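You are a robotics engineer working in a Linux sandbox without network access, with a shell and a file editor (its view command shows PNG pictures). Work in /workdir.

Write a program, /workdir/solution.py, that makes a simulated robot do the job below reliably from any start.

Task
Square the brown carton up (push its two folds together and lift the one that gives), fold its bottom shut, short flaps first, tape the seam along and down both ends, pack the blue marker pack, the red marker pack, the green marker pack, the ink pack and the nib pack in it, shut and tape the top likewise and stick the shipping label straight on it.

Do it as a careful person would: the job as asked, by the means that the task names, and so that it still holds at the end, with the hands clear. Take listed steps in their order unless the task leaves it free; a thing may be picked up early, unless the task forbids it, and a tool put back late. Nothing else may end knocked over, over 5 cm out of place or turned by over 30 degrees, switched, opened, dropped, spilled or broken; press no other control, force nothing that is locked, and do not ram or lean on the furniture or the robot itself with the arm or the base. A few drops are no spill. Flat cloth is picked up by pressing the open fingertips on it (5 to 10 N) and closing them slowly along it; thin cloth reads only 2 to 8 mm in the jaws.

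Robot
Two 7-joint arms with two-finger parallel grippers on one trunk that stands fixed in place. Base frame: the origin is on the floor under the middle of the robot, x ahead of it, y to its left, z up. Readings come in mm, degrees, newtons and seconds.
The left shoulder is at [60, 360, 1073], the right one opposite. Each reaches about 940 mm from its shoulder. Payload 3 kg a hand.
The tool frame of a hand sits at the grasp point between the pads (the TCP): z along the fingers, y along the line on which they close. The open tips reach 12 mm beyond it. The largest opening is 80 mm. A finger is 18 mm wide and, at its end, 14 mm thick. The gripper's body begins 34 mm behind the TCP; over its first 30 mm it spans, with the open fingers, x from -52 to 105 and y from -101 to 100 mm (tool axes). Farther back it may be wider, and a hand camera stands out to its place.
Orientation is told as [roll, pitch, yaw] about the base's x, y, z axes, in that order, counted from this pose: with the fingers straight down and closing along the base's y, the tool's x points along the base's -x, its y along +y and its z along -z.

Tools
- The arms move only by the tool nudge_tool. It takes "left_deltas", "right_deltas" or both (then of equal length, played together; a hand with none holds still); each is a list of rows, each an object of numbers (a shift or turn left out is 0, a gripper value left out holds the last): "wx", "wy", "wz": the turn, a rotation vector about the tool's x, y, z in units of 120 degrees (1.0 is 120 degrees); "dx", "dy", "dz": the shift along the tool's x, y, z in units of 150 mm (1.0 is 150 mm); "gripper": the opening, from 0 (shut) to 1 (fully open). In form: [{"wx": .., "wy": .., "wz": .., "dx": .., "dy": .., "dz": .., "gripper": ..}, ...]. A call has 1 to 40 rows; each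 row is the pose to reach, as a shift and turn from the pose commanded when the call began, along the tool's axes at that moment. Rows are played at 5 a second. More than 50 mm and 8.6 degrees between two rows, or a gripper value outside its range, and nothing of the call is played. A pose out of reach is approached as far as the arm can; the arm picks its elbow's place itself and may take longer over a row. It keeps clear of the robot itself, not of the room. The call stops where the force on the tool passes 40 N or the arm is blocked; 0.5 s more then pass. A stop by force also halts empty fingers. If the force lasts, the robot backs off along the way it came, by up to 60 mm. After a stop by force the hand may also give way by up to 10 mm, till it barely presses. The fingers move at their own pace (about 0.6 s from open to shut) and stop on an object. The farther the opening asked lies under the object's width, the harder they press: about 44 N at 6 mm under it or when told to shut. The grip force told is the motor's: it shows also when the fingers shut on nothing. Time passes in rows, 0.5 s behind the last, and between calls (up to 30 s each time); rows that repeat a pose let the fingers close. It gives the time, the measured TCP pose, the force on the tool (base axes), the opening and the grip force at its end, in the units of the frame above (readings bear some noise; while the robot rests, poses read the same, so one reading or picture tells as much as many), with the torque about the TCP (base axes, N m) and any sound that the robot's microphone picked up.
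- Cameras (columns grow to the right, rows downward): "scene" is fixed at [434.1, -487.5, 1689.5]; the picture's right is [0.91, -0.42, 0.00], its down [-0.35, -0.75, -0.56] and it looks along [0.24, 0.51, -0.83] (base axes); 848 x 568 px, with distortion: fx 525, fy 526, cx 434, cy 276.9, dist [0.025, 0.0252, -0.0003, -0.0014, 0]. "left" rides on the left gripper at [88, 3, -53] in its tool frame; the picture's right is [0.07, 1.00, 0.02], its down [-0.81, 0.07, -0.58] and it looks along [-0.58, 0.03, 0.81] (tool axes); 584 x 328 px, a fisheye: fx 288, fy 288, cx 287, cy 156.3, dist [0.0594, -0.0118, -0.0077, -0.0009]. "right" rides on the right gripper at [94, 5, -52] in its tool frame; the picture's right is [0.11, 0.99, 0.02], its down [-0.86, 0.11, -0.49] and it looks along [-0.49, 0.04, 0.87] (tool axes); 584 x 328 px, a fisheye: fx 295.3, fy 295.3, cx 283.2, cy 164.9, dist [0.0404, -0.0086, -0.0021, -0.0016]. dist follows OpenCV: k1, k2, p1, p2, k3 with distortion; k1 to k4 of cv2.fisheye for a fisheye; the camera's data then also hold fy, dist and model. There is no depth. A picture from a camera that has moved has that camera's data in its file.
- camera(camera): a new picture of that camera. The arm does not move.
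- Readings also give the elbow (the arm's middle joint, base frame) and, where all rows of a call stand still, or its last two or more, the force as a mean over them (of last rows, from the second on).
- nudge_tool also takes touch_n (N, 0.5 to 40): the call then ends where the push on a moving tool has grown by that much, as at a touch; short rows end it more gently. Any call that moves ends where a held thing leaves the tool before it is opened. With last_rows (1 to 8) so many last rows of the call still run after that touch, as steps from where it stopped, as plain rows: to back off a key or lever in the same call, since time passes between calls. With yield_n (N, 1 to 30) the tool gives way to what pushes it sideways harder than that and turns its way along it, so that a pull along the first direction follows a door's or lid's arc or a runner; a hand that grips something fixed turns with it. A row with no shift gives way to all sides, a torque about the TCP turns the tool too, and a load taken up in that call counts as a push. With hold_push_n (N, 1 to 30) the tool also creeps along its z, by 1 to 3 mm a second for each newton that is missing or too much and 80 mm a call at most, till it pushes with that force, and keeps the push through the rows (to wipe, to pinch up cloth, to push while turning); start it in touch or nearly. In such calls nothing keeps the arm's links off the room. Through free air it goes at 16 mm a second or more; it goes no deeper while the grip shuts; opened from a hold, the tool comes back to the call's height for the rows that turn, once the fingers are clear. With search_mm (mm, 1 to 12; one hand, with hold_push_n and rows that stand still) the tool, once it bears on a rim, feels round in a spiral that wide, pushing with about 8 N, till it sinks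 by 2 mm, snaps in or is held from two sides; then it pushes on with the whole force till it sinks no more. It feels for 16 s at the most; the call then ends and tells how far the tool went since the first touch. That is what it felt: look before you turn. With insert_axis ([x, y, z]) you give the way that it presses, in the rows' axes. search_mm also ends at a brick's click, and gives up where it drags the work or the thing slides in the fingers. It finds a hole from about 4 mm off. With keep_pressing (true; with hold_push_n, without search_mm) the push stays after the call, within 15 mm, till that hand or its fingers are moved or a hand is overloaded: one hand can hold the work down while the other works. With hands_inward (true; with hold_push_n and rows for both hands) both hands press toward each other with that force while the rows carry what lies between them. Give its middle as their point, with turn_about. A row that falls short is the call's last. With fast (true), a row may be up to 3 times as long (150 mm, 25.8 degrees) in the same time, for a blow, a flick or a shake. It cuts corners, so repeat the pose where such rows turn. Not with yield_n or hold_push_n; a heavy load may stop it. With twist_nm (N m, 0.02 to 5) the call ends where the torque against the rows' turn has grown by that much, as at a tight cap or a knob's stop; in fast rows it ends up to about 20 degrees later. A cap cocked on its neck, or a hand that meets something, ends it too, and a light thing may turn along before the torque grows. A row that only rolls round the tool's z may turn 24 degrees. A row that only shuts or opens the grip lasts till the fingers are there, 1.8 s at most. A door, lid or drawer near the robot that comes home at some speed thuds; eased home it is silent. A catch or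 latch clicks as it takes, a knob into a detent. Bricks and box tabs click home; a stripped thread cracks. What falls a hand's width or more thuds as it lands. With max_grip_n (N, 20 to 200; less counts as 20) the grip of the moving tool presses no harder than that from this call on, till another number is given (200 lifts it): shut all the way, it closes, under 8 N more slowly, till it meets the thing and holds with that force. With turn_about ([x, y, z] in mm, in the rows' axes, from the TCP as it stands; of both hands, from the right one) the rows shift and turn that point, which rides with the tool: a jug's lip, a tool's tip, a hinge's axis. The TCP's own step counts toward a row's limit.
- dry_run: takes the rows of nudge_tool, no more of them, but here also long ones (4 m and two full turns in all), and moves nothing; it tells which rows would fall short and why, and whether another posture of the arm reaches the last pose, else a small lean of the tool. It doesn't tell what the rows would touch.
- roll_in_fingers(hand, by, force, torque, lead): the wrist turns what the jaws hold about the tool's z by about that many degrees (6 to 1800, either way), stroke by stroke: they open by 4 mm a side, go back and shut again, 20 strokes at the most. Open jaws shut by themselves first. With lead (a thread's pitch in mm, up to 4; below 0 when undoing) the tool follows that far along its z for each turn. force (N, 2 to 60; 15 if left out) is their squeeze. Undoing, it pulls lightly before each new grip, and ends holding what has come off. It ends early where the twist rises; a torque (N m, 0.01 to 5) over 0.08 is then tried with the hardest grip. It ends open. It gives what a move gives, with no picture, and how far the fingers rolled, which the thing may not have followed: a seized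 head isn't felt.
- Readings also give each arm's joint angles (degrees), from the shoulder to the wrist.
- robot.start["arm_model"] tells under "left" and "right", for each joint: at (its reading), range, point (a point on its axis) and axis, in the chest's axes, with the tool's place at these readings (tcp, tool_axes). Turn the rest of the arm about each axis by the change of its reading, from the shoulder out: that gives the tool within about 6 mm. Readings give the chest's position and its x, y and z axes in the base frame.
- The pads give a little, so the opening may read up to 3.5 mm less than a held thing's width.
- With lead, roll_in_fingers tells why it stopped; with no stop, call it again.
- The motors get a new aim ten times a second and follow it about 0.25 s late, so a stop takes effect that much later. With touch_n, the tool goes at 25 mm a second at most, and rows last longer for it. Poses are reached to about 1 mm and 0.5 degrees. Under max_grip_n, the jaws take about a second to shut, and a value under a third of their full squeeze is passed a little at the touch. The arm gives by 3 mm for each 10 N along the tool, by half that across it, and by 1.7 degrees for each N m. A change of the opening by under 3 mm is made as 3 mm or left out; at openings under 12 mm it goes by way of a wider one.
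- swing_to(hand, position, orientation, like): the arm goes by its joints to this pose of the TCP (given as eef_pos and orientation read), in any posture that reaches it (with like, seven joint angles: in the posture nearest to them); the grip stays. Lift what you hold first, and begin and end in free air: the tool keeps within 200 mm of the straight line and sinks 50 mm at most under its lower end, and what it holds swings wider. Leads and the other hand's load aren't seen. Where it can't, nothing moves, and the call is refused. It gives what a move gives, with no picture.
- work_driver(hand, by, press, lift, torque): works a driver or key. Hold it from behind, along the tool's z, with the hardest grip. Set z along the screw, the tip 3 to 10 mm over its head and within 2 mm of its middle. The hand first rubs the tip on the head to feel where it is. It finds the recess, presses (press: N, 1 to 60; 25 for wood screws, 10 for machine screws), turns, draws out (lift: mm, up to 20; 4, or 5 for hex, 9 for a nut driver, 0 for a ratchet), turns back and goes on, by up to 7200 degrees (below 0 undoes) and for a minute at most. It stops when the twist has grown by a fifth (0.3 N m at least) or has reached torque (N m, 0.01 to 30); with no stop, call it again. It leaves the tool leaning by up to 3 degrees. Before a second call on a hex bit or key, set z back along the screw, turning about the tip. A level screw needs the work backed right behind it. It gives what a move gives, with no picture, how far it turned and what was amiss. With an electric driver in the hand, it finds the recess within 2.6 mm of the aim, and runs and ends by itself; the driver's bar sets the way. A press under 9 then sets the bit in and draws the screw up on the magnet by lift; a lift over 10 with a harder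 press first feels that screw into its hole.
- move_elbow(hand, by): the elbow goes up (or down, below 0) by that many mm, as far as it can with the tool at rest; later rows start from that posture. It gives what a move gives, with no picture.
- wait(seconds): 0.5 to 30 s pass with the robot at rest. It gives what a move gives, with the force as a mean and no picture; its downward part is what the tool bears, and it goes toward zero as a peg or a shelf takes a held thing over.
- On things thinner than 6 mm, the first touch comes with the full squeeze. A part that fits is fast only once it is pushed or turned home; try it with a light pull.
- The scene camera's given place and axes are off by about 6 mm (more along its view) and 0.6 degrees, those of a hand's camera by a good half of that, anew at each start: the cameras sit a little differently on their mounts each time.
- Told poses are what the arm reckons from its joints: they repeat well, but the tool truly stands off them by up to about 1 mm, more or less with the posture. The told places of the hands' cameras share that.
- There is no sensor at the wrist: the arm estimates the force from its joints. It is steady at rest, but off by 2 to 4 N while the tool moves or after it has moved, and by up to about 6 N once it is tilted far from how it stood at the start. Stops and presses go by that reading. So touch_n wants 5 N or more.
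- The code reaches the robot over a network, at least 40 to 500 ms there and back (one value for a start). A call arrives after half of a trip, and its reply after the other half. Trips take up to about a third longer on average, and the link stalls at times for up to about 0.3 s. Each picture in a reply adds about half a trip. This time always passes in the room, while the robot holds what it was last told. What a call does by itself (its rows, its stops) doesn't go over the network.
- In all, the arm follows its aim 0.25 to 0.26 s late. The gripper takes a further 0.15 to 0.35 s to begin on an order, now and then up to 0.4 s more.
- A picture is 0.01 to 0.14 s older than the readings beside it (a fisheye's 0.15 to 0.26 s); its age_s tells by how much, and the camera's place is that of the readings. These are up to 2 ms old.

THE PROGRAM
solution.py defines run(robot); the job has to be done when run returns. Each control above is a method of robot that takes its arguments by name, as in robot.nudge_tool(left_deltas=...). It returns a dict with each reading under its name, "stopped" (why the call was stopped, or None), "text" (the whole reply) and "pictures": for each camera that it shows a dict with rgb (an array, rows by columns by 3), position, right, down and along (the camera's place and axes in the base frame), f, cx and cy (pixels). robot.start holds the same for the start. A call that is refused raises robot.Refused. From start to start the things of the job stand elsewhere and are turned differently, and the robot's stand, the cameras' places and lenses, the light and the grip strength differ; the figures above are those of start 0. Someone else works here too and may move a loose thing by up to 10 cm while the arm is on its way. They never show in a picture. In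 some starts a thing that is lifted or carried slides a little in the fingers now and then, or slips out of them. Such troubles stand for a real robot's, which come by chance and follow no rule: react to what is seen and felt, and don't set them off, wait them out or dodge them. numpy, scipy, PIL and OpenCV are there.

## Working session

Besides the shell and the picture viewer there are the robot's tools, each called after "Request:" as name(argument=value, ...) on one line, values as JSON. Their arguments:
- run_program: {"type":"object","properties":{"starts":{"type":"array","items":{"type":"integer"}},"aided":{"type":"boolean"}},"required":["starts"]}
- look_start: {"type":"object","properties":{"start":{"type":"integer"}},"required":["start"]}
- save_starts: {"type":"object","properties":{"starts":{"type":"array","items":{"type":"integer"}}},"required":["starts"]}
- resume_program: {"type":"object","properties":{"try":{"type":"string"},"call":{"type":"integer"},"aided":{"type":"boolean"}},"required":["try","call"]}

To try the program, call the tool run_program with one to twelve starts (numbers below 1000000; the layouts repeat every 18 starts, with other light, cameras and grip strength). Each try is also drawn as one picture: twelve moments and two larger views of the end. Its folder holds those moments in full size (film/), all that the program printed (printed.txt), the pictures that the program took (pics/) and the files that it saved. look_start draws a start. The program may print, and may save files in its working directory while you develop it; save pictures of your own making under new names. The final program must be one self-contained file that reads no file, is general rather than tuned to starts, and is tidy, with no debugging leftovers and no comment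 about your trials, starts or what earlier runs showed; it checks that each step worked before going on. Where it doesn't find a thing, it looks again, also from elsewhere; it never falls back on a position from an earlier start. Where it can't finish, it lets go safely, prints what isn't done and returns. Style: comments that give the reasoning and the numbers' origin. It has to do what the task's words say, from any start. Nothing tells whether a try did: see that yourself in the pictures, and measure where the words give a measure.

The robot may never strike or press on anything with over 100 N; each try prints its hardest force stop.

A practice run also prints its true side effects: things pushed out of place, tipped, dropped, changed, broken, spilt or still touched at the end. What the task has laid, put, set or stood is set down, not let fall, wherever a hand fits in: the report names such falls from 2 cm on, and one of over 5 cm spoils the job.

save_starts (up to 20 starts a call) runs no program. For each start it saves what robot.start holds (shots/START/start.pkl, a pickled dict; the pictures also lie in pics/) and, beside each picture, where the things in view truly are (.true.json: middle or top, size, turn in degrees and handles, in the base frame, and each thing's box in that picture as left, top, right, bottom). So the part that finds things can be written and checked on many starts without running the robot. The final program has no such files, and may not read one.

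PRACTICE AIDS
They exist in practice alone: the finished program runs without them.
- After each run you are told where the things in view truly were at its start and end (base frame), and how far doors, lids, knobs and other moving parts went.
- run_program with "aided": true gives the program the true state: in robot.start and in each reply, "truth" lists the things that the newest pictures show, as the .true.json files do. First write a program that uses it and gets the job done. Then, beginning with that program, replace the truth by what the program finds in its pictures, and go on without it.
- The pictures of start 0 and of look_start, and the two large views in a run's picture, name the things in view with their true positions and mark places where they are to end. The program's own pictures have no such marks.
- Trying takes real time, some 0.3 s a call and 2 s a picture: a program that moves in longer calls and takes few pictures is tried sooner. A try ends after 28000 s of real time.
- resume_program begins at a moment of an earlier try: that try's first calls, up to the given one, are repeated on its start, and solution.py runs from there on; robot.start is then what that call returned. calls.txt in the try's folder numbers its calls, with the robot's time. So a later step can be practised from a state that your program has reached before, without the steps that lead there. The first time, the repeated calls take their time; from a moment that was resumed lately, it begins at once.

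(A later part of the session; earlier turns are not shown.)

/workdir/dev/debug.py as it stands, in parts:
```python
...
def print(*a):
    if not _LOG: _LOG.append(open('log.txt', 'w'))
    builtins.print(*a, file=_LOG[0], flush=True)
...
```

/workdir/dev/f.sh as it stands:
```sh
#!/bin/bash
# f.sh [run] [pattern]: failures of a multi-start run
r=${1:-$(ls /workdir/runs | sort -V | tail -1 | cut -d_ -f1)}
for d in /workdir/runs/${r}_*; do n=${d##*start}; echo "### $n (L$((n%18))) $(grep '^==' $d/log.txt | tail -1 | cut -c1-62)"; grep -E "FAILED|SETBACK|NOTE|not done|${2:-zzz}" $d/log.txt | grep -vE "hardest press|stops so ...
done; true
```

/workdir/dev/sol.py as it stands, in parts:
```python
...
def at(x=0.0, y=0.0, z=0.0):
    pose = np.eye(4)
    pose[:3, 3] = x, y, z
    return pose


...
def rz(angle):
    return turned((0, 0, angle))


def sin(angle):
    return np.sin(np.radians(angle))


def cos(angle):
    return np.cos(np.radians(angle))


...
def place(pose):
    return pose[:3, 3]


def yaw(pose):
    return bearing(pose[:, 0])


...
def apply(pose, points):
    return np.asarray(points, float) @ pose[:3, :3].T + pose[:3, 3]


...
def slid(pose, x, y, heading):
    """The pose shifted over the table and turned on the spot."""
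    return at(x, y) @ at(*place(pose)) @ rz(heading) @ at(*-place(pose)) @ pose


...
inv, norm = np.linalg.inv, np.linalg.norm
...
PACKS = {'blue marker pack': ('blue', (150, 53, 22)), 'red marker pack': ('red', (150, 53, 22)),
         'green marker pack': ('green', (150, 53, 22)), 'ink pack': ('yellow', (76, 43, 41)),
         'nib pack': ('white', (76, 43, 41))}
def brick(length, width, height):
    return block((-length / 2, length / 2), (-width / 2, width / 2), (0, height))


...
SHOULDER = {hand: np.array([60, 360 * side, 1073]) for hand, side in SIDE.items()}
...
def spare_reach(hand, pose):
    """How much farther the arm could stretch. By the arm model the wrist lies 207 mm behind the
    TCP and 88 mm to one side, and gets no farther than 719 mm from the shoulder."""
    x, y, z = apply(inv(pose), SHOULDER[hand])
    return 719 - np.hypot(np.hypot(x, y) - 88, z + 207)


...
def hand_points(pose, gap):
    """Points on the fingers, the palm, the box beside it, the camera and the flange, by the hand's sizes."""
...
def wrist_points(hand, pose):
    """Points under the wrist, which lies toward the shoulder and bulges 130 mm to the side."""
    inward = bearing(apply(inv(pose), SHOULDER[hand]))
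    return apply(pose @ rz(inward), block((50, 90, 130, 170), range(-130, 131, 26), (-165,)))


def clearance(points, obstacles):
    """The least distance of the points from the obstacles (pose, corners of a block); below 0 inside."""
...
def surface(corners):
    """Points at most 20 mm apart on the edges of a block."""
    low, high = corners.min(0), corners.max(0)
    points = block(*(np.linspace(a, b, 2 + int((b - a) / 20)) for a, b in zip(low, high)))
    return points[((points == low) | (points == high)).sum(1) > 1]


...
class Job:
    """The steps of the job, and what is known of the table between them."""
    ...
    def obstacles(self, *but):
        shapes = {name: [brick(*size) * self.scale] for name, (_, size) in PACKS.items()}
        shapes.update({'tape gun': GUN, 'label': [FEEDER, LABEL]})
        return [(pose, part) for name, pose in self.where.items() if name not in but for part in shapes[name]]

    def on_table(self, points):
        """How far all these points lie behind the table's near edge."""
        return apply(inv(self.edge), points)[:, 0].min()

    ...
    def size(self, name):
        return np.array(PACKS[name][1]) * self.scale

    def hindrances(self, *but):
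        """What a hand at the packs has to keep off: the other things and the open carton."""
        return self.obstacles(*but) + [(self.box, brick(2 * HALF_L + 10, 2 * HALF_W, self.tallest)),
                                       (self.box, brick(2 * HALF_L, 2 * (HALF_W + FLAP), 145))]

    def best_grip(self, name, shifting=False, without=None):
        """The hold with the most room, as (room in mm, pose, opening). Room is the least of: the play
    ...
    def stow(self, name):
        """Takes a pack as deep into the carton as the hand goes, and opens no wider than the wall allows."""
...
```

Request:
run_program(starts=[210,211,213,216,217], aided=true)

```text
start 210: the program ran to its end; ended at 1357 s after 727 calls; force stops 0; side effects: none; picture: runs/113_start210/film.png
truly, at the start (base frame, mm): brown carton middle [661.0, 133.0, 746.0], turned -86.0 degrees; marker pack middle [753.0, 382.0, 756.0], turned 70.0 degrees; brown carton inside top [617.0, 130.0, 823.0], turned -86.0 degrees; marker pack middle [585.0, 426.0, 756.0], turned 69.0 degrees; marker pack middle [672.0, 425.0, 756.0], turned -99.0 degrees; ink pack middle [823.0, 225.0, 765.0], turned -84.0 degrees; nib pack middle [860.0, 462.0, 765.0], turned -77.0 degrees; shipping label middle [772.0, -357.0, 819.0], turned -113.0 degrees; brown carton back bottom flap middle [583.0, -23.0, 755.0], turned to 0.0 degrees (shut 90.0, open 0.0); brown carton right bottom flap middle [589.0, -57.0, 749.0], turned to -0.0 degrees (shut 90.0, open 0.0); brown carton back wall middle [672.0, -17.0, 755.0], turned to 178.0 degrees (shut 90.0, open 0.0); brown carton right wall middle [674.0, -52.0, 749.0], turned to 2.0 degrees (shut 90.0, open 0.0); brown carton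 back top flap middle [760.0, -11.0, 755.0], turned to 0.0 degrees (shut 90.0, open 0.0); brown carton front bottom flap middle [573.0, 127.0, 746.0], turned to 0.0 degrees (shut 90.0, open 0.0); red tape gun middle [711.0, -193.0, 773.0], turned 6.0 degrees; brown carton left bottom flap middle [574.0, 162.0, 753.0], turned to 0.0 degrees (shut 90.0, open 0.0)
truly, at the end (base frame, mm): brown carton middle [648.0, -41.0, 797.0], turned 165.0 degrees; shipping label middle [659.0, -1.0, 849.0], turned -106.0 degrees; brown carton right top flap middle [597.0, 52.0, 844.0], turned to 89.9 degrees (shut 90.0, open 0.0)
truly, parts that move: brown carton back bottom flap turns from 90 (shut) to 0 (open) degrees: 0 at the start, -2.2 to 90.3 on the way, 90 at the end; brown carton right bottom flap turns from 90 (shut) to 0 (open) degrees: -0 at the start, -0 to 106.5 on the way, 89.7 at the end; brown carton back wall turns from 90 (shut) to 0 (open) degrees: 178 at the start, 45 to 178 on the way, 90.1 at the end; brown carton right wall turns from 90 (shut) to 0 (open) degrees: 2 at the start, 2 to 135 on the way, 89.9 at the end; brown carton back top flap turns from 90 (shut) to 0 (open) degrees: 0 at the start, -104.5 to 90.3 on the way, 90.2 at the end; brown carton front bottom flap turns from 90 (shut) to 0 (open) degrees: 0 at the start, -1.1 to 90.3 on the way, 90 at the end; brown carton left bottom flap turns from 90 (shut) to 0 (open) degrees: 0 at the start, 0 to 108.9 on the way, 89.7 at the end; brown carton left wall turns from 90 (shut) to 0 (open) degrees: 2 at the start, 2 to 135 on the way, 89.9 at the end

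start 211: the program ran to its end; ended at 1629 s after 858 calls; force stops 0; side effects: none; picture: runs/113_start211/film.png
truly, at the start (base frame, mm): brown carton middle [665.0, 105.0, 733.0], turned -71.0 degrees; marker pack middle [777.0, 362.0, 742.0], turned 91.0 degrees; brown carton inside top [623.0, 90.0, 810.0], turned -71.0 degrees; marker pack middle [700.0, 341.0, 742.0], turned -83.0 degrees; marker pack middle [622.0, 376.0, 742.0], turned 94.0 degrees; ink pack middle [940.0, 374.0, 750.0], turned -127.0 degrees; nib pack middle [845.0, 386.0, 750.0], turned -80.0 degrees; shipping label middle [762.0, -413.0, 807.0], turned -93.0 degrees; brown carton back bottom flap middle [629.0, -66.0, 742.0], turned to 0.0 degrees (shut 90.0, open 0.0); brown carton front bottom flap middle [581.0, 76.0, 733.0], turned to 0.0 degrees (shut 90.0, open 0.0); brown carton back wall middle [713.0, -37.0, 742.0], turned to 178.0 degrees (shut 90.0, open 0.0); brown carton left bottom flap middle [573.0, 110.0, 740.0], turned to 0.0 degrees (shut 90.0, open 0.0); brown carton left wall middle [653.0, 138.0, 740.0], turned to 2.0 degrees (shut 90.0, open 0.0); red tape gun middle [732.0, -240.0, 761.0], turned 41.0 degrees; brown carton back top flap middle [797.0, -9.0, 742.0], turned to 0.0 degrees (shut 90.0, open 0.0); brown carton front top flap middle [749.0, 133.0, 733.0], turned to 0.0 degrees (shut 90.0, open 0.0)
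truly, at the end (base frame, mm): brown carton middle [662.0, -42.0, 784.0], turned 165.0 degrees; shipping label middle [671.0, 1.0, 837.0], turned -105.0 degrees
truly, parts that move: brown carton back bottom flap turns from 90 (shut) to 0 (open) degrees: 0 at the start, -2.3 to 90.3 on the way, 90 at the end; brown carton front bottom flap turns from 90 (shut) to 0 (open) degrees: 0 at the start, -0.8 to 90.3 on the way, 90 at the end; brown carton back wall turns from 90 (shut) to 0 (open) degrees: 178 at the start, 45 to 178 on the way, 90.1 at the end; brown carton left bottom flap turns from 90 (shut) to 0 (open) degrees: 0 at the start, 0 to 108.5 on the way, 89.7 at the end; brown carton left wall turns from 90 (shut) to 0 (open) degrees: 2 at the start, 2 to 135 on the way, 89.9 at the end; brown carton back top flap turns from 90 (shut) to 0 (open) degrees: 0 at the start, -103.3 to 90.3 on the way, 90.2 at the end; brown carton front top flap turns from 90 (shut) to 0 (open) degrees: 0 at the start, -101.7 to 90.3 on the way, 90.2 at the end; brown carton left top flap turns from 90 (shut) to 0 (open) degrees: 0 at the start, -5.7 to 102.7 on the way, 89.9 at the end

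start 213: the program ran to its end; ended at 1398 s after 743 calls; force stops 0; side effects: none; picture: runs/113_start213/film.png
truly, at the start (base frame, mm): brown carton middle [671.0, -29.0, 736.0], turned -89.0 degrees; marker pack middle [611.0, 265.0, 746.0], turned -92.0 degrees; brown carton inside top [627.0, -29.0, 813.0], turned -89.0 degrees; marker pack middle [695.0, 205.0, 746.0], turned -83.0 degrees; marker pack middle [767.0, 248.0, 746.0], turned -87.0 degrees; ink pack middle [890.0, 299.0, 756.0], turned -84.0 degrees; nib pack middle [872.0, 117.0, 756.0], turned -65.0 degrees; shipping label middle [733.0, -499.0, 810.0], turned -97.0 degrees; red tape gun middle [667.0, -356.0, 764.0], turned 0.0 degrees; brown carton back bottom flap middle [584.0, -180.0, 745.0], turned to 0.0 degrees (shut 90.0, open 0.0); brown carton back wall middle [673.0, -179.0, 745.0], turned to 178.0 degrees (shut 90.0, open 0.0); brown carton back top flap middle [762.0, -177.0, 745.0], turned to 0.0 degrees (shut 90.0, open 0.0); brown carton left bottom flap middle [586.0, 5.0, 743.0], turned to 0.0 degrees (shut 90.0, open 0.0); brown carton left wall middle [671.0, 6.0, 743.0], turned to 2.0 degrees (shut 90.0, open 0.0); brown carton front bottom flap middle [583.0, -30.0, 736.0], turned to 0.0 degrees (shut 90.0, open 0.0); label feeder middle [759.0, -502.0, 772.0], turned -97.0 degrees
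truly, at the end (base frame, mm): brown carton middle [630.0, -171.0, 787.0], turned 164.0 degrees; shipping label middle [641.0, -129.0, 840.0], turned -106.0 degrees; red tape gun middle [666.0, -357.0, 764.0], turned -1.0 degrees; brown carton front top flap middle [640.0, -134.0, 838.0], turned to 90.2 degrees (shut 90.0, open 0.0); brown carton right top flap middle [580.0, -77.0, 834.0], turned to 89.9 degrees (shut 90.0, open 0.0)
truly, parts that move: brown carton back bottom flap turns from 90 (shut) to 0 (open) degrees: 0 at the start, -2.2 to 90.3 on the way, 90 at the end; brown carton back wall turns from 90 (shut) to 0 (open) degrees: 178 at the start, 45 to 178 on the way, 90.1 at the end; brown carton back top flap turns from 90 (shut) to 0 (open) degrees: 0 at the start, -104.8 to 90.3 on the way, 90.2 at the end; brown carton left bottom flap turns from 90 (shut) to 0 (open) degrees: 0 at the start, 0 to 107.4 on the way, 89.7 at the end; brown carton left wall turns from 90 (shut) to 0 (open) degrees: 2 at the start, 2 to 135 on the way, 89.9 at the end; brown carton front bottom flap turns from 90 (shut) to 0 (open) degrees: 0 at the start, -1.2 to 90.3 on the way, 90 at the end; brown carton left top flap turns from 90 (shut) to 0 (open) degrees: 0 at the start, -5.7 to 102.9 on the way, 89.9 at the end; brown carton front top flap turns from 90 (shut) to 0 (open) degrees: 0 at the start, -101.7 to 90.3 on the way, 90.2 at the end

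start 216: the program ran to its end; ended at 1330 s after 707 calls; force stops 0; side effects: none; picture: runs/113_start216/film.png
truly, at the start (base frame, mm): brown carton middle [667.0, 127.0, 743.0], turned -62.0 degrees; marker pack middle [638.0, 406.0, 752.0], turned -70.0 degrees; brown carton inside top [628.0, 106.0, 820.0], turned -62.0 degrees; marker pack middle [549.0, 363.0, 752.0], turned -93.0 degrees; marker pack middle [722.0, 403.0, 752.0], turned -70.0 degrees; ink pack middle [799.0, 436.0, 761.0], turned -86.0 degrees; nib pack middle [852.0, 363.0, 761.0], turned -100.0 degrees; shipping label middle [788.0, -369.0, 817.0], turned -114.0 degrees; brown carton back bottom flap middle [660.0, -47.0, 752.0], turned to 0.0 degrees (shut 90.0, open 0.0); red tape gun middle [733.0, -207.0, 770.0], turned -11.0 degrees; brown carton back wall middle [738.0, -5.0, 752.0], turned to 178.0 degrees (shut 90.0, open 0.0); brown carton back top flap middle [816.0, 37.0, 752.0], turned to 0.0 degrees (shut 90.0, open 0.0); brown carton front bottom flap middle [589.0, 85.0, 743.0], turned to 0.0 degrees (shut 90.0, open 0.0); brown carton left bottom flap middle [576.0, 118.0, 750.0], turned to 0.0 degrees (shut 90.0, open 0.0); label feeder middle [812.0, -380.0, 779.0], turned -114.0 degrees; brown carton left wall middle [651.0, 158.0, 750.0], turned to 2.0 degrees (shut 90.0, open 0.0)
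truly, at the end (base frame, mm): brown carton middle [649.0, -50.0, 794.0], turned 165.0 degrees; shipping label middle [660.0, -9.0, 846.0], turned -105.0 degrees
truly, parts that move: brown carton back bottom flap turns from 90 (shut) to 0 (open) degrees: 0 at the start, -2.2 to 90.3 on the way, 90 at the end; brown carton back wall turns from 90 (shut) to 0 (open) degrees: 178 at the start, 45 to 178 on the way, 90.1 at the end; brown carton back top flap turns from 90 (shut) to 0 (open) degrees: 0 at the start, -101.9 to 90.3 on the way, 90.2 at the end; brown carton front bottom flap turns from 90 (shut) to 0 (open) degrees: 0 at the start, -1.4 to 90.3 on the way, 90 at the end; brown carton left bottom flap turns from 90 (shut) to 0 (open) degrees: 0 at the start, 0 to 107.2 on the way, 89.7 at the end; brown carton left wall turns from 90 (shut) to 0 (open) degrees: 2 at the start, 2 to 135 on the way, 89.9 at the end; brown carton left top flap turns from 90 (shut) to 0 (open) degrees: 0 at the start, -5.7 to 100.6 on the way, 89.9 at the end; brown carton front top flap turns from 90 (shut) to 0 (open) degrees: 0 at the start, -101.1 to 90.3 on the way, 90.2 at the end

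start 217: the program ran to its end; ended at 1330 s after 709 calls; force stops 0; side effects: none; picture: runs/113_start217/film.png
truly, at the start (base frame, mm): marker pack middle [773.0, 241.0, 749.0], turned -73.0 degrees; brown carton inside top [643.0, 36.0, 816.0], turned -105.0 degrees; marker pack middle [596.0, 239.0, 749.0], turned -88.0 degrees; marker pack middle [694.0, 231.0, 749.0], turned -78.0 degrees; ink pack middle [849.0, 294.0, 757.0], turned -80.0 degrees; nib pack middle [858.0, 188.0, 757.0], turned -76.0 degrees; shipping label middle [806.0, -481.0, 813.0], turned -89.0 degrees; brown carton back bottom flap middle [560.0, -97.0, 749.0], turned to 0.0 degrees (shut 90.0, open 0.0); brown carton right bottom flap middle [555.0, -132.0, 742.0], turned to -0.0 degrees (shut 90.0, open 0.0); brown carton back wall middle [646.0, -121.0, 749.0], turned to 178.0 degrees (shut 90.0, open 0.0); brown carton right wall middle [637.0, -155.0, 742.0], turned to 2.0 degrees (shut 90.0, open 0.0); brown carton front bottom flap middle [600.0, 47.0, 740.0], turned to 0.0 degrees (shut 90.0, open 0.0); brown carton back top flap middle [732.0, -144.0, 749.0], turned to 0.0 degrees (shut 90.0, open 0.0); brown carton right top flap middle [719.0, -177.0, 742.0], turned to -0.0 degrees (shut 90.0, open 0.0); brown carton left bottom flap middle [613.0, 80.0, 746.0], turned to 0.0 degrees (shut 90.0, open 0.0); brown carton left wall middle [695.0, 58.0, 746.0], turned to 2.0 degrees (shut 90.0, open 0.0)
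truly, at the end (base frame, mm): brown carton middle [652.0, -122.0, 790.0], turned 165.0 degrees; shipping label middle [661.0, -81.0, 843.0], turned -106.0 degrees; brown carton front top flap middle [662.0, -86.0, 841.0], turned to 90.2 degrees (shut 90.0, open 0.0)
truly, parts that move: brown carton back bottom flap turns from 90 (shut) to 0 (open) degrees: 0 at the start, -2.3 to 90.3 on the way, 90 at the end; brown carton right bottom flap turns from 90 (shut) to 0 (open) degrees: -0 at the start, -0 to 109.3 on the way, 89.7 at the end; brown carton back wall turns from 90 (shut) to 0 (open) degrees: 178 at the start, 45 to 178 on the way, 90.1 at the end; brown carton right wall turns from 90 (shut) to 0 (open) degrees: 2 at the start, 2 to 135 on the way, 89.9 at the end; brown carton front bottom flap turns from 90 (shut) to 0 (open) degrees: 0 at the start, -0.9 to 90.1 on the way, 90 at the end; brown carton back top flap turns from 90 (shut) to 0 (open) degrees: 0 at the start, -104.6 to 90.3 on the way, 90.2 at the end; brown carton right top flap turns from 90 (shut) to 0 (open) degrees: -0 at the start, -0 to 101.9 on the way, 89.9 at the end; brown carton left bottom flap turns from 90 (shut) to 0 (open) degrees: 0 at the start, 0 to 107.4 on the way, 89.7 at the end
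```

```bash
cd /workdir/dev; ./f.sh 113; cat t.sh; grep heard ../runs/113_start*/log.txt | cut -c1-120
```

```text
### 210 (L12) == end call=727 t=1357 real=1351 lab[-2,-35,104,0,0,104,105] c
  NOTE 404 ['travel:862', 'stow:1621'] stopped in row 4 (left hand): the held thing left the tool
SETBACK 13 404 the arm stopped (stopped in row 4 (left hand): the held thing left the tool)
### 211 (L13) == end call=858 t=1629 real=1540 lab[-2,-32,105,0,0,104,105] c
  NOTE 309 ['pick:1570', 'shift_pack:1592'] stopped in row 8 (left hand): the force on the tool changed by as much as was asked; the commanded pose now lies on the row's 
SETBACK 10 309 the arm stopped (stopped in row 8 (left hand): the force on the tool changed by as much as was asked; the commanded pose now lies on the row's line, as far
  NOTE 392 ['pick:1570', 'stow:1619'] stopped in row 8 (left hand): the force on the tool changed by as much as was asked; the commanded pose now lies on the row's line, 
SETBACK 10 392 the arm stopped (stopped in row 8 (left hand): the force on the tool changed by as much as was asked; the commanded pose now lies on the row's line, as far
### 213 (L15) == end call=743 t=1398 real=1352 lab[0,-34,105,0,0,104,105] c=
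  NOTE 541 ['take_gun:1369', 'tape_seam:1465'] stopped in row 11 (right hand): the held thing left the tool
SETBACK 18 541 the arm stopped (stopped in row 11 (right hand): the held thing left the tool)
  NOTE 579 ['take_gun:1369', 'tape_seam:1465'] stopped in row 6 (right hand): the held thing left the tool
SETBACK 18 579 the arm stopped (stopped in row 6 (right hand): the held thing left the tool)
### 216 (L0) == end call=707 t=1330 real=1327 lab[-1,-34,104,0,0,104,105] c
  NOTE 422 ['travel:868', 'stow:1621'] stopped (left hand): the held thing left the tool
SETBACK 13 422 the arm stopped (stopped (left hand): the held thing left the tool)
### 217 (L1) == end call=709 t=1330 real=1303 lab[-1,-35,104,0,0,103,104] c
  NOTE 291 ['pick:1570', 'shift_pack:1592'] stopped in row 8 (left hand): the force on the tool changed by as much as was asked; the commanded pose now lies on the row's 
SETBACK 10 291 the arm stopped (stopped in row 8 (left hand): the force on the tool changed by as much as was asked; the commanded pose now lies on the row's line, as far
#!/bin/bash
# t.sh run.start first last [keep: q T c]: trace lines
r=${1%%.*}; s=${1##*.}; d=$(ls -d /workdir/runs/$(printf %03d $r)_start$s); k=${4:-x}
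awk -v a=$2 -v b=$3 '$1>=a && $1<=b' $d/trace.txt | grep -v ' cam ' | sed -E "s/ (bb|fb|lb|rb|lw|rw|bw)=90//g; s/<[a-z_<>]*:[0-9]+//; s/hardest press.*N//; s/ G\[.*\]\[[^]]*\]//" | { [[ $k == *q* ]] && cat || sed -E 's/ q\[[^]]*\]//g'; } | { [[ $k == *T* ]] && cat || sed -E 's/ T\[[^]]*\]//g'; } | { [[ $k == *c* ]] && cat || sed -E 's/ c=[^!]*//'; } | cut -c1-${W:-220}
../runs/113_start210/log.txt:  heard r|r|r|r|rrrr|rrrrrrr|r|r|r|s|
../runs/113_start210/log.txt:  heard t|
../runs/113_start210/log.txt:  heard r|r|r|r|rrrr|rrrrrrr|r|r|rsr|s|
../runs/113_start211/log.txt:  heard r|r|r|r|rrrr|rrrrrrr|r|r|r|s|
../runs/113_start211/log.txt:  heard r|r|r|r|rrrr|rrrrrrr|r|r|r|s|
../runs/113_start213/log.txt:  heard r|r|r|r|rrrr|rrrrrrr|r|r|r|s|
../runs/113_start213/log.txt:  heard r|r|r|r|rrrr|rrrrrrr|r|r|r|s|
../runs/113_start216/log.txt:  heard r|r|r|r|rrrr|rrrrrrr|r|r|r|s|
../runs/113_start216/log.txt:  heard t|
../runs/113_start216/log.txt:  heard r|r|r|r|rrrr|rrrrrrr|r|r|r|s|
../runs/113_start217/log.txt:  heard r|r|r|r|rrrr|rrrrrrr|r|r|r|s|
../runs/113_start217/log.txt:  heard r|r|r|r|rrrr|rrrrrrr|r|r|r|s|
```

```bash
cd /workdir/dev; W=200 ./t.sh 113.211 306 311 q; echo; W=200 ./t.sh 113.211 389 394 q; echo; W=200 ./t.sh 113.217 288 293 q; echo; grep -h "pick:1570" ../runs/113_*/trace.txt | sed -E 's/ T\[.*q/ q/; s/ c=.*//' | cut -c1-150; sed -n '/== 10/,/== 11/p' ../runs/113_start211/log.txt | grep -v " find " | cut -c1-130
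```

```text
306 travel:873 L[778,339,134] e[-0.2,-0.1,-0.2] F[0,-2,1] g79.9 q[0,44,3,84,-2,52,-86]
308 pick:1569 L[778,339,59] e[0.3,-0.0,0.0] F[0,-2,1] g60.8 q[-1,51,3,83,-3,46,-86]
309 pick:1570 L[778,339,24] e[0.3,0.1,7.5] F[0,0,4] g60.8 q[-1,54,3,82,-3,44,-86]!! stopped in row 8 (left hand): the force on the tool changed by as much as was asked; the commanded pose now lies on 
310 let_go:885 L[778,339,32] e[0.0,0.0,-0.1] F[2,0,3] g68.8 q[-1,55,3,81,-3,44,-86]
311 let_go:886 L[778,339,82] e[-1.0,0.1,-0.9] F[0,0,-2] g69.1 q[-1,49,3,84,-3,48,-86]

389 travel:873 L[787,399,122] e[-0.2,0.6,-0.2] F[0,0,1] g79.6 q[-14,49,8,78,19,58,72]
391 pick:1569 L[787,370,53] e[0.3,-0.1,0.7] F[0,-1,0] g50.8 q[-11,56,8,77,20,51,72]
392 pick:1570 L[787,356,20] e[0.3,5.0,13.8] F[2,-1,2] g50.8 q[-10,58,8,76,20,50,72]!! stopped in row 8 (left hand): the force on the tool changed by as much as was asked; the commanded pose now lies o
393 let_go:885 L[788,361,34] e[0.0,0.0,0.3] F[1,-1,1] g58.7 q[-10,58,8,76,20,50,72]
394 let_go:886 L[787,380,80] e[-0.9,0.7,-1.1] F[1,-2,-1] g58.7 q[-12,53,8,78,20,54,72]

288 travel:873 L[773,240,135] e[0.2,0.2,-0.0] F[0,-2,1] g80.0 q[9,44,1,83,-1,53,-63]
290 pick:1569 L[773,240,60] e[0.3,0.3,-0.5] F[0,-1,1] g63.0 q[9,51,1,82,-1,47,-62]
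291 pick:1570 L[773,240,25] e[0.4,0.2,7.5] F[2,0,3] g63.0 q[10,54,-1,81,0,44,-63]!! stopped in row 8 (left hand): the force on the tool changed by as much as was asked; the commanded pose now lies on 
292 let_go:885 L[773,240,33] e[-0.3,-0.7,-0.1] F[-1,-1,4] g70.8 q[10,54,-1,81,0,45,-63]
293 let_go:886 L[773,240,83] e[-0.1,-0.1,-0.8] F[-1,1,0] g71.1 q[10,49,0,83,0,49,-63]

299 pick:1570<stow:1619 L[732,319,23] e[-0.3,-0.2,-0.1] F[1,0,0] g63.7 q[17,47,-12,99,-18,33,-86]
333 pick:1570<stow:1619 L[562,364,23] e[0.4,-0.2,-0.0] F[0,1,0] g67.0 q[-2,28,1,133,-57,21,-58]
367 pick:1570<stow:1619 L[662,359,23] e[0.3,-0.0,0.4] F[-1,0,1] g67.0 q[15,38,-14,115,-2,27,-93]
401 pick:1570<stow:1619 L[823,230,43] e[0.2,0.0,0.5] F[1,-1,1] g57.1 q[9,64,1,60,-1,56,-74]
428 pick:1570<stow:1619 L[822,229,43] e[-0.1,-0.1,-0.3] F[1,0,2] g56.4 q[9,64,1,60,-1,56,-75]
462 pick:1570<shift_pack:1592 L[859,462,44] e[0.4,-0.3,-0.8] F[0,0,0] g59.7 q[-8,68,1,54,-1,51,-84]
482 pick:1570<stow:1619 L[815,482,43] e[-0.1,0.1,0.2] F[0,1,1] g57.1 q[-9,61,0,64,0,54,-87]
309 pick:1570<shift_pack:1592 L[778,339,24] e[0.3,0.1,7.5] F[0,0,4] g60.8 q[-1,54,3,82,-3,44,-86]
338 pick:1570<shift_pack:1592 L[768,252,24] e[-0.2,-0.2,-0.5] F[1,0,1] g60.8 q[8,55,1,82,-1,43,-80]
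356 pick:1570<shift_pack:1592 L[787,299,24] e[0.2,0.0,0.3] F[0,1,0] g60.5 q[4,57,0,77,0,45,-84]
374 pick:1570<shift_pack:1592 L[788,298,24] e[-0.2,0.1,0.1] F[-1,-1,2] g60.8 q[5,58,-1,77,1,46,-84]
392 pick:1570<stow:1619 L[787,356,20] e[0.3,5.0,13.8] F[2,-1,2] g50.8 q[-10,58,8,76,20,50,72]
415 pick:1570<shift_pack:1592 L[788,298,24] e[0.0,0.5,-0.1] F[-1,1,3] g60.5 q[4,58,1,77,-1,46,-84]
433 pick:1570<shift_pack:1592 L[788,298,24] e[-0.3,0.1,-0.4] F[0,-1,0] g60.8 q[4,58,1,77,-1,46,-84]
451 pick:1570<shift_pack:1592 L[788,298,24] e[0.0,-0.3,0.0] F[-1,-1,0] g60.5 q[5,58,0,77,-1,46,-83]
469 pick:1570<stow:1619 L[788,355,20] e[0.0,-0.4,-0.1] F[2,-1,1] g52.6 q[-10,60,9,76,20,49,72]
501 pick:1570<stow:1619 L[694,398,20] e[0.0,-0.2,0.0] F[1,-1,1] g56.9 q[-17,45,11,104,27,35,65]
533 pick:1570<stow:1619 L[627,319,20] e[0.0,0.1,0.2] F[0,-1,1] g60.8 q[19,38,-13,118,-11,28,-68]
565 pick:1570<shift_pack:1592 L[855,388,39] e[-0.4,-0.4,0.2] F[0,0,1] g54.7 q[-3,67,2,59,-2,48,-80]
583 pick:1570<shift_pack:1592 L[926,355,32] e[-0.8,0.1,0.5] F[0,-1,2] g61.9 q[0,78,0,47,-4,25,-121]
601 pick:1570<stow:1619 L[828,458,38] e[-0.3,0.1,0.9] F[-1,0,0] g51.1 q[-8,66,1,58,-1,56,-132]
633 pick:1570<stow:1619 L[792,365,38] e[-0.1,-0.3,0.4] F[1,-1,1] g51.8 q[-3,56,3,77,-4,47,-78]
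285 pick:1570<stow:1619 L[609,200,23] e[-0.1,0.3,-0.5] F[0,2,2] g68.0 q[26,38,-7,115,-23,36,-52]
317 pick:1570<stow:1619 L[687,272,23] e[0.4,-0.0,0.3] F[1,2,2] g63.9 q[1,42,5,107,29,30,76]
349 pick:1570<stow:1619 L[772,183,23] e[-0.4,0.2,-0.1] F[0,2,3] g67.9 q[20,60,-6,72,-4,51,-67]
381 pick:1570<shift_pack:1592 L[890,299,42] e[-0.1,0.0,0.2] F[-1,1,0] g65.0 q[4,73,1,49,-1,45,-80]
399 pick:1570<stow:1619 L[831,306,43] e[0.6,0.4,0.0] F[0,-1,1] g57.8 q[4,65,1,59,-1,56,-80]
431 pick:1570<shift_pack:1592 L[859,144,43] e[-0.8,-0.4,-0.1] F[0,1,1] g63.0 q[15,71,1,53,-1,42,-51]
449 pick:1570<stow:1619 L[802,156,43] e[-0.0,-0.2,0.4] F[0,2,1] g57.8 q[14,64,2,61,-2,55,-50]
322 pick:1570<stow:1619 L[659,350,21] e[0.4,0.4,0.4] F[-2,0,-2] g63.0 q[18,42,-14,106,-14,43,-52]
354 pick:1570<stow:1619 L[545,303,21] e[0.7,0.1,0.6] F[-2,1,-2] g62.6 q[10,28,-1,132,-45,30,-43]
386 pick:1570<stow:1619 L[743,348,21] e[-0.2,-0.6,0.2] F[-3,1,-1] g62.6 q[15,52,-14,88,0,46,-65]
418 pick:1570<stow:1619 L[799,442,39] e[-0.4,-0.1,-0.3] F[0,-1,0] g53.5 q[-7,57,1,73,-2,50,-92]
450 pick:1570<stow:1619 L[747,243,39] e[-0.4,-0.2,-0.2] F[-2,0,0] g53.0 q[10,49,-1,90,1,42,-8]
482 pick:1570<stow:1619 L[847,347,39] e[-0.2,-0.1,0.2] F[-2,0,-1] g53.0 q[2,69,-2,51,2,60,80]
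291 pick:1570<shift_pack:1592 L[773,240,25] e[0.4,0.2,7.5] F[2,0,3] g63.0 q[10,54,-1,81,0,44,-63]
320 pick:1570<stow:1619 L[756,382,21] e[-0.3,0.2,-0.0] F[0,-1,2] g63.0 q[-8,51,4,91,29,37,79]
352 pick:1570<stow:1619 L[593,300,21] e[-0.7,-0.0,-0.7] F[2,0,4] g62.8 q[-3,33,7,126,43,26,56]
384 pick:1570<shift_pack:1592 L[693,231,25] e[-0.2,0.3,-0.4] F[0,0,2] g62.8 q[10,44,1,103,-2,34,-66]
402 pick:1570<stow:1619 L[681,330,21] e[0.2,0.2,0.2] F[0,0,2] g61.9 q[2,41,0,110,24,29,83]
434 pick:1570<stow:1619 L[848,299,39] e[0.3,0.3,0.2] F[0,-2,3] g52.9 q[7,72,-6,47,7,62,-78]
466 pick:1570<shift_pack:1592 L[854,201,41] e[-0.4,0.5,-0.1] F[-1,-1,1] g55.9 q[11,70,1,51,-1,52,-66]
484 pick:1570<stow:1619 L[813,207,39] e[0.0,0.3,0.6] F[0,0,2] g54.7 q[11,63,1,62,-1,54,-64]
== 10 packing the blue marker pack call=291 t=592 real=557 c=[565,36,784],86,90 bt=-53 ft=-52 lw=90 rw=90
  box: [642,30,-94] moved [0,0,0] [-54,-56] m0.95 err [0.3,0.4,2.0,-0.0] bt=-53 ft=-52 lw rw 
  blue marker pack: [778,363,91] m0.99 confirm err [1.1,0.8,0.0,-0.3]
  NOTE 309 ['pick:1570', 'shift_pack:1592'] stopped in row 8 (left hand): the force on the tool changed by as much as was asked; t
SETBACK 10 309 the arm stopped (stopped in row 8 (left hand): the force on the tool changed by as much as was asked; the commanded
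packing the blue marker pack: the arm stopped (stopped in row 8 (left hand): the force on the tool changed by as much as was asked
== 10 packing the blue marker pack call=314 t=628 real=585 c=[565,36,784],86,90 ft=-52 rw=90
  box: [643,30,-94] moved [0,0,0] [-55,-56] m0.95 err [0.1,0.9,2.0,-0.2] bt=-53 ft=-52 lw rw 
  blue marker pack: [768,299,91] m0.99 confirm err [1.1,0.0,0.0,-0.0]
  blue marker pack: [788,298,91] m0.97 confirm err [0.9,-1.4,0.0,0.1]
  blue marker pack: [789,297,91] m0.97 confirm err [1.7,-1.0,0.0,0.2]
  blue marker pack: [787,299,91] m0.98 confirm err [-1.1,0.8,0.0,0.2]
  NOTE 392 ['pick:1570', 'stow:1619'] stopped in row 8 (left hand): the force on the tool changed by as much as was asked; the com
SETBACK 10 392 the arm stopped (stopped in row 8 (left hand): the force on the tool changed by as much as was asked; the commanded
packing the blue marker pack: the arm stopped (stopped in row 8 (left hand): the force on the tool changed by as much as was asked
== 10 packing the blue marker pack call=397 t=766 real=700 c=[565,36,784],86,90 ft=-52 rw=90
  box: [642,31,-94] moved [-1,0,0] [-54,-57] m0.95 err [-0.6,0.4,2.0,-0.2] bt=-53 ft=-52 lw rw 
  blue marker pack: [789,297,91] m0.98 confirm err [0.9,-1.0,0.0,-0.7]
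  blue marker pack: [789,297,91] m0.97 confirm err [1.4,-1.4,0.0,-0.7]
  blue marker pack: [789,296,91] m0.98 confirm err [1.5,-0.5,0.0,-0.7]
  blue marker pack: [787,298,91] m0.98 confirm err [-1.5,0.7,0.0,0.4]
  blue marker pack: [688,13,76] m0.87 pack err [5.1,-1.8,-7.0,-0.3]
== 11 packing the red marker pack call=483 t=919 real=824 c=[571,28,784],89,90 bt=-53 fb=90 ft=-52 lw=90 rw=90
```

```bash
cd /workdir/dev; cat off.py | cut -c1-220; grep -n "find" ../runs/113_start211/log.txt | grep pack | sed -n '11,25p' | cut -c1-100
```

```text
"""offline helpers: views of a run"""
import sys; sys.path.insert(0,'/workdir/dev')
from sol import *
import pickle, glob, json, time
from tools import hcat, vcat
np.set_printoptions(precision=1, suppress=True, linewidth=200)
def rundir(r):
    r, _, sn = str(r).partition('.'); return glob.glob(f'/workdir/runs/{int(r):03d}_start{sn or chr(42)}')[0]
def shots(r):
    out=[]
    with open(rundir(r)+'/shots.pkl','rb') as f:
        while True:
            try: out.append(pickle.load(f))
            except EOFError: return out
def state(r,i=None):
    fs=sorted(glob.glob(rundir(r)+'/state*.pkl'),key=lambda f:int(f.split('state')[-1][:-4]))
    return pickle.load(open(fs[-1] if i is None else rundir(r)+f'/state{i}.pkl','rb'))[1]
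def mkview(s,st,table=None,raw=False):
    p=dict(s['pic']); p['rgb']=cv2.imdecode(p['png'],1); h=s['hand']
    v=View(h,p,camera_pose(p)@inv(st['eyes']['mount'][h]),s['gap'])
    if not raw: v.pose=v.pose@st['eyes']['error'][h]
    v.balance(table or st['job']['table']); v.s=s
    return v
def show(v,parts=(),col=(0,255,255),s=1):
    im=np.clip(v.rgb[...,::-1]*70,0,255).astype(np.uint8); im=cv2.resize(im,None,fx=s,fy=s,interpolation=cv2.INTER_CUBIC if s>1 else cv2.INTER_AREA)
    for p in parts:
        q=apply(inv(v.pose),p); h=cv2.convexHull((q[:,:2]/q[:,2:]).astype(np.float32),returnPoints=False)[:,0]
        P=np.vstack([np.linspace(p[a],p[b],12) for a,b in zip(h,np.roll(h,-1))])
        cv2.polylines(im,[np.round(((v.pixels(P)+.5)*s-.5)*16).astype(np.int32)],True,col,1,cv2.LINE_AA,4)
    return im
def ev(v,c,s=1): return cv2.resize(cv2.cvtColor(((v.evidence(c)+1)*127).astype(np.uint8),cv2.COLOR_GRAY2BGR),None,fx=s,fy=s,interpolation=cv2.INTER_AREA)
def out(ims,cols): cv2.imwrite('/workdir/tmp/m.png',vcat([hcat(ims[i:i+cols]) for i in range(0,len(ims),cols)]))
class FakeRobot:
    start=pickle.load(open('/workdir/shots/6/start.pkl','rb'))
58:  blue marker pack: [767,298,91] m0.96 find err [0.2,-0.5,0.0,-0.2]
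59:  green marker pack: [624,377,94] m0.82 find err [1.5,0.8,0.0,-0.1]
60:  ink pack: [941,373,52] m0.96 find err [0.8,-0.6,0.0,-0.5]
61:  nib pack: [843,387,99] m0.91 find err [-1.5,0.6,0.0,-0.8]
62:  red marker pack: [701,341,97] m0.97 find err [1.0,0.3,0.0,0.1]
64:  blue marker pack: [787,299,91] m0.96 find err [0.2,-0.2,0.0,0.2]
65:  green marker pack: [623,377,94] m0.86 find err [1.4,1.0,0.0,0.1]
66:  ink pack: [941,373,52] m0.95 find err [0.8,-0.6,0.0,-1.1]
67:  nib pack: [843,387,99] m0.9 find err [-1.6,1.2,0.0,-1.1]
68:  red marker pack: [701,341,97] m0.97 find err [0.8,0.3,0.0,0.0]
70:  blue marker pack: [788,298,91] m0.96 find err [1.0,0.5,0.0,0.0]
71:  green marker pack: [624,377,94] m0.83 find err [1.5,0.8,0.0,-0.1]
72:  ink pack: [941,373,52] m0.95 find err [0.7,-0.6,0.0,-1.4]
73:  nib pack: [843,387,99] m0.9 find err [-1.6,1.2,0.0,-1.3]
74:  red marker pack: [701,341,97] m0.97 find err [1.1,0.4,0.0,-0.2]
```

```bash
cd /workdir/dev; cat plan.py | cut -c1-240; sed -n '160,260p' ../runs/112_start213/calls.txt | awk '{printf "%s:%s%s ", $1, substr($4,1,1), ($5?"*":"")}'; grep -v "s nudge_tool$\|s camera$\|s swing_to$" ../runs/112_start213/calls.txt | head
```

```text
"""mock run of dev/sol.py on true layouts: least spare reach / clearance per step"""
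import sys, pickle, json, numpy as np, cv2
import sol as S
from sol import *
from lay import things
import glob, os
def layout(n):
    global SC
    d = [d for d in sorted(glob.glob('/workdir/runs/*_start*')) if int(d.split('start')[-1]) % 18 == n % 18 and os.path.exists(d + '/state1.pkl')][-1]
    j = pickle.load(open(d + '/state1.pkl', 'rb'))[1]['job']; SC = j['scale']
    return pickle.load(open(f'/workdir/shots/{n}/start.pkl', 'rb')), j['table'], dict(j['where'], **{'flat carton': j['box']}), j['edge']
NE = near_edge
def stack():
    f = sys._getframe(1); o = []
    while f:
        if isinstance(f.f_locals.get('self'), Job): o.append(f)
        f = f.f_back
    return o
class R:
    class Refused(Exception): pass
    def __init__(s, st): s.start = st; s.r = dict(st); s.r['text'] = 'heard: rip, snap'; s.r['stopped'] = None; s.p = {h: at(*st[h + '_eef_pos']) @ DOWN for h in SIDE}; s.low = {}; s.near = {}
    def put(s, h, P):
        s.p[h] = P; s.r[h + '_eef_pos'] = list(place(P)); s.r[h + '_orientation'] = list(Rotation.from_matrix((P @ DOWN)[:3, :3]).as_euler('xyz', degrees=True))
    def check(s, h, P, gap):
        fs = stack(); names = [f.f_code.co_name for f in fs]; job = fs[0].f_locals['self']; key = h[0] + ':' + f'{names[0]}{fs[0].f_lineno}' + ('<' + names[1] if names[0] in ('travel', 'roll', 'let_go', 'pinch') else '')
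        s.low[key] = min(s.low.get(key, 999), spare_reach(h, P))
        but = ['tape gun'] * any('gun' in n or n == 'tape' for n in names) + [f.f_locals['name'] for f in fs if 'name' in f.f_locals] + ['label'] * ('take_label' in names)
        if job.where: s.near[key] = min(s.near.get(key, 999), clearance(hand_points(P, gap), job.obstacles(*but)))
    def nudge_tool(s, **k):
        fs = stack(); names = [f.f_code.co_name for f in fs]; w = next((f.f_locals['self'].size(f.f_locals['name'])[1] for f in fs if f.f_code.co_name == 'pick'), 0)
        for h in SIDE:
            if h + '_deltas' in k:
                for d in k[h + '_deltas']:
                    if 'gripper' in d:
                        held = w or (3.2 if 'pinch' in names else 22 if 'grip_gun' in names else 0.3 * ('take_label' in names))
                        s.r[h + '_finger_gap'] = max(80 * d['gripper'], held); s.r[h + '_grip_force'] = 40 * (d['gripper'] == 0)
                    P = s.p[h] @ at(d['dx'] * 150, d['dy'] * 150, d['dz'] * 150) @ turned([d[c] * 120 for c in ('wx', 'wy', 'wz')]); s.check(h, P, s.r[h + '_finger_gap'])
                s.put(h, P)
        return dict(s.r)
    def swing_to(s, hand, position, orientation, like):
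        P = at(*position); P[:3, :3] = Rotation.from_euler('xyz', orientation, degrees=True).as_matrix(); s.put(hand, P @ DOWN); s.r[hand + '_joint angles'] = like; return dict(s.r)
    def camera(s, camera): return dict(s.r)
S.fit = lambda v, c, shape, g, sp: (np.r_[0, 0, SC] if sp[-1] == 0.04 else g, 0.9)
S.mount_errors = lambda *a: {h: at() for h in SIDE}; S.near_edge = lambda *a: E; S.bare_places = lambda *a: 0; S.showing = lambda *a: -1
S.Eyes.shoot = lambda s, h, t: type('V', (), dict(hand=h, pose=at()))
def locate(job, views, n, around=None):
    if sys._getframe(1).f_code.co_name == 'pack': return job.box
    return job.where.get(n, job.box if n == 'flat carton' and job.box is not None else W[n])
S.Job.locate = locate; S.Arms.press = lambda s, h, d, k, m: s.move({h: at(z=-10 * (m == 25)) @ s.aim[h]}); S.Job.meet_end = lambda s, e, h, l: (s.roll((e * 131, h, l)), e * 115)[1]
_sp = Job.shift_pack; S.Job.shift_pack = lambda s, n, k: (SH.append(n[0]), _sp(s, n, k))
_sg = Job.slide_gun; S.Job.slide_gun = lambda s, g: (SH.append(f' G{place(g - s.where["tape gun"])[:2].round()}{yaw(g):.0f} '), _sg(s, g))
_fs = Job.station; S.Job.station = lambda s, *a: (lambda b: (os.environ.get('S') and SH.append(' S%.0f,%.0f ' % tuple(place(b)[:2])), b)[1])(_fs(s, *a))
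S.Arms.lag = lambda s, h: np.array([0, 0, 5.])
for n in map(int, sys.argv[1:]):
    st, z, W, E = layout(n); SH = []
    r = R(st); j = Job(r); j.table = z
    try: j.work()
    except KeyError as e: print(n, 'missing', e); continue
    print(n, f'edge {place(E)[0]:.0f},{yaw(E):.0f} {"".join(SH)}  REACH', {k: round(v) for k, v in r.low.items() if v < 12 and re.search(os.environ.get('K', ''), k)}, 'NEAR', {k: round(v) for k, v in r.near.items() if v < 5 and re.search(os
160:n 161:n 162:n 163:n 164:s 165:n 166:n 167:n 168:n 169:n 170:n 171:n 172:n 173:n 174:n 175:n 176:n 177:n 178:n 179:n 180:n 181:n 182:n 183:n 184:n 185:n 186:n 187:n 188:n 189:n 190:n 191:n 192:n 193:n 194:n 195:n 196:n 197:n 198:n 199:n 200:n 201:n 202:n 203:n 204:n 205:n 206:n 207:n 208:n 209:s 210:n 211:n 212:n 213:n 214:n 215:s 216:n 217:s 218:s 219:n 220:c 221:c 222:s 223:n 224:s 225:n 226:c 227:n 228:s 229:n 230:c 231:n 232:s 233:n 234:c 235:s 236:n 237:c 238:s 239:n 240:c 241:s 242:n 243:c 244:s 245:n 246:n 247:n 248:n 249:n 250:n 251:n 252:n 253:s 254:n 255:c 256:s 257:n 258:c 259:s 260:n 
```

```bash
cd /workdir/dev; nproc; cat > mcp.py <<'EOF'
"""Monte-Carlo of the pack planner with moved / dropped packs"""
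import os; os.environ['OMP_NUM_THREADS'] = os.environ['OPENBLAS_NUM_THREADS'] = '1'
from off import *
import multiprocessing as mp
def jobs(i):
    out = {}
    for d in sorted(glob.glob('/workdir/runs/*_start*')):
        if int(d.split('/')[-1][:3]) >= 78 and os.path.exists(f'{d}/state{i}.pkl'): out[int(d.split('start')[-1]) % 18] = f'{d}/state{i}.pkl'
    return out
def load(f):
    j = Job.__new__(Job); j.__dict__.update(pickle.load(open(f, 'rb'))[1]['job']); return j
class A:
    def move(s, *a, **k): pass
    def grip(s, *a, **k): pass
    def gap(s, h): return 0
def trial(a):
    L, f, seed = a; j = load(f); rng = np.random.default_rng(seed + 1000 * L); j.arms = A(); log = []
    j.find_packs = lambda: None; j.travel = lambda *a, **k: None
    def pick(name, shifting=False):
        r, g, _ = j.best_grip(name, shifting); log.append((name[0] if shifting else name[0].upper(), round(float(r), 1))); return g
    j.pick = pick; victim = list(PACKS)[seed % 5] if seed else None; t = time.process_time(); note = ''
    for name in PACKS:
        if name == victim:
            for _ in range(999):
                ang = rng.uniform(0, 360); P = slid(j.where[name], *rng.uniform(20, 100) * np.array([cos(ang), sin(ang)]), rng.normal(0, 25) * (seed // 5 % 2))
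                pts = apply(P, surface(brick(*j.size(name))))
                if clearance(pts, j.obstacles(name) + [(j.box, brick(230, 160, 100))]) > 3 and j.on_table(pts) > 0 and norm((place(P) - SHOULDER['left'])[:2]) < 900: break
            j.where[name] = P; note = f'{name[0]}->{np.r_[place(P)[:2], yaw(P)].round()}'
        j.stow(name); del j.where[name]
    return L, seed, log, note, time.process_time() - t
if __name__ == '__main__':
    J = jobs(10); print(sorted(J))
    with mp.Pool() as p: R = p.map(trial, [(L, f, s) for L, f in sorted(J.items()) for s in range(int(sys.argv[1]))], 1)
    bad = [r for r in R if min(x for _, x in r[2]) < 2.5]
    print(len(R), 'trials; tight', len(bad), 'under 1:', sum(min(x for _, x in r[2]) < 1 for r in R), 'mean picks', np.mean([len(r[2]) for r in R]).round(2), 'undisturbed', [len(r[2]) for r in R if r[1] == 0], 'cpu', np.mean([r[4] for r in R]).round(1))
    for r in sorted(bad, key=lambda r: min(x for _, x in r[2]))[:14]: print(r[0], r[1], r[3], ' '.join(f'{a}{b}' for a, b in r[2]))
EOF
time python3 mcp.py 11
```

```text
2
[0, 1, 2, 3, 4, 5, 6, 7, 8, 9, 10, 11, 12, 13, 14, 15, 16, 17]
198 trials; tight 31 under 1: 19 mean picks 7.05 undisturbed [5, 8, 6, 6, 7, 7, 7, 8, 7, 7, 8, 6, 6, 10, 7, 7, 7, 7] cpu 1.5
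5 6 r->[654. 292. 133.] B6.3 r6.4 r6.4 r6.4 R-15.4 G6.3 i4.6 I6.3 n6.3 N6.3
3 3 i->[949. 437.  88.] B6.3 R6.3 G6.3 i-13.2 I6.3 N6.3
17 4 n->[888. 124.  93.] B6.1 R3.4 G6.0 i6.3 I6.3 n-11.7 N6.3
4 4 n->[904. 119.  84.] B6.3 R6.0 G3.9 i6.3 I6.3 n-11.0 N6.3
13 6 r->[715. 314. 117.] b5.9 b6.3 b6.3 B-0.6 r6.4 r6.4 r6.4 R-6.1 G6.3 n6.3 i3.4 I6.2 N6.3
16 7 g->[770. 239. 115.] B6.0 R6.3 g6.4 g6.4 g6.4 G-6.0 i6.3 I6.3 n6.4 N6.4
15 9 n->[874.  87. 154.] B6.3 R4.0 G6.3 i6.3 I6.3 n-5.1 N6.3
0 10 b->[667. 393. 110.] b-3.5 B2.5 R6.3 G6.3 I6.3 N6.1
17 9 n->[851. 121. 115.] B6.1 R3.4 G6.0 i6.3 I6.3 n-2.4 N6.4
9 7 g->[720. 261. 108.] B6.3 R6.3 g6.4 g6.4 g6.4 G-1.8 i6.3 I6.3 n6.2 N6.2
13 0  b5.9 b6.3 b6.3 B-0.6 R3.5 G6.3 n6.3 i3.4 I6.2 N6.3
13 1 r->[775. 400.  97.] b5.9 b6.3 b6.3 B-0.6 R6.1 G6.3 n6.3 i3.4 I6.2 N6.3
13 2 g->[586. 389.  94.] b5.9 b6.3 b6.3 B-0.6 R3.5 G6.3 n6.3 i3.4 I6.2 N6.3
13 3 i->[933. 274.  53.] b5.9 b6.3 b6.3 B-0.6 R3.5 G6.3 i2.2 I6.2 N6.3
real	2m27.185s
user	4m51.026s
sys	0m0.124s
```

```bash
cd /workdir/dev; cat > /tmp/q.py <<'EOF'
import sys; sys.path.insert(0,'/workdir/dev')
from mcp import *
J = jobs(10)
for L, name, p, sh in ((3,'ink pack',(949,437,88),1),(17,'nib pack',(888,124,93),1),(4,'nib pack',(904,119,84),1),(15,'nib pack',(874,87,154),1),(0,'blue marker pack',(667,393,110),1),(17,'nib pack',(851,121,115),1),(13,'blue marker pack',(788,298,91),0)):
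    j = load(J[L])
    for n in PACKS:
        if n == name: break
        del j.where[n]
    j.where[name] = at(p[0], p[1], j.table) @ rz(p[2])
    r, g, gap = j.best_grip(name, sh); H = j.hindrances(name)
    print(L, name, 'box', place(j.box)[:2], round(r,1), 'lean', np.degrees(np.arccos(-g[2,2])).round(), 'reach', spare_reach('left', g).round(), 'hand', [round(clearance(hand_points(g, gap), [h])) for h in H[:-6]+H[-2:]], 'wrist', [round(clearance(wrist_points('left', g), [h])) for h in H[-2:]], 'dist', norm((place(g)-SHOULDER['left'])[:2]).round())
EOF
python3 /tmp/q.py; grep -h -B8 "has been moved" ../runs/*/log.txt | grep -E "confirm" | head -20 | cut -c1-80
```

```text
3 ink pack box [653.6  31.7] -13.2 lean 40.0 reach -4.0 hand [94, 463, 252, 251] wrist [144, 149] dist 892.0
17 nib pack box [634.1 -31.1] -11.7 lean 14.0 reach -7.0 hand [396, 77, 38] wrist [-12, 17] dist 853.0
4 nib pack box [637.3 -39.3] -10.8 lean 30.0 reach 6.0 hand [360, 87, 51] wrist [-11, -10] dist 874.0
15 nib pack box [612.5 -82.3] -4.4 lean 14.0 reach 14.0 hand [306, 84, 10] wrist [-5, 23] dist 831.0
0 blue marker pack box [629.5  20.2] -3.3 lean 14.0 reach 228.0 hand [6, -4, 44, 87, 489, 196, 202] wrist [119, 120] dist 608.0
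17 nib pack box [634.1 -31.1] -2.2 lean 7.0 reach 17.0 hand [364, 43, -3] wrist [9, 44] dist 808.0
13 blue marker pack box [642.3  30.6] -1.5 lean 23.0 reach 65.0 hand [22, 46, 29, -2, 385, 140, 139] wrist [137, 157] dist 727.0
  nib pack: [1013,394,85] m0.98 confirm err [272.1,4.2,1.1,-22.5]
  ink pack: [849,295,100] m0.98 confirm err [-0.3,0.6,0.4,0.4]
  nib pack: [856,191,104] m0.85 confirm err [-1.6,2.6,0.4,-0.1]
  nib pack: [554,143,90] m0.98 confirm err [-263.1,-44.2,0.4,-13.6]
```

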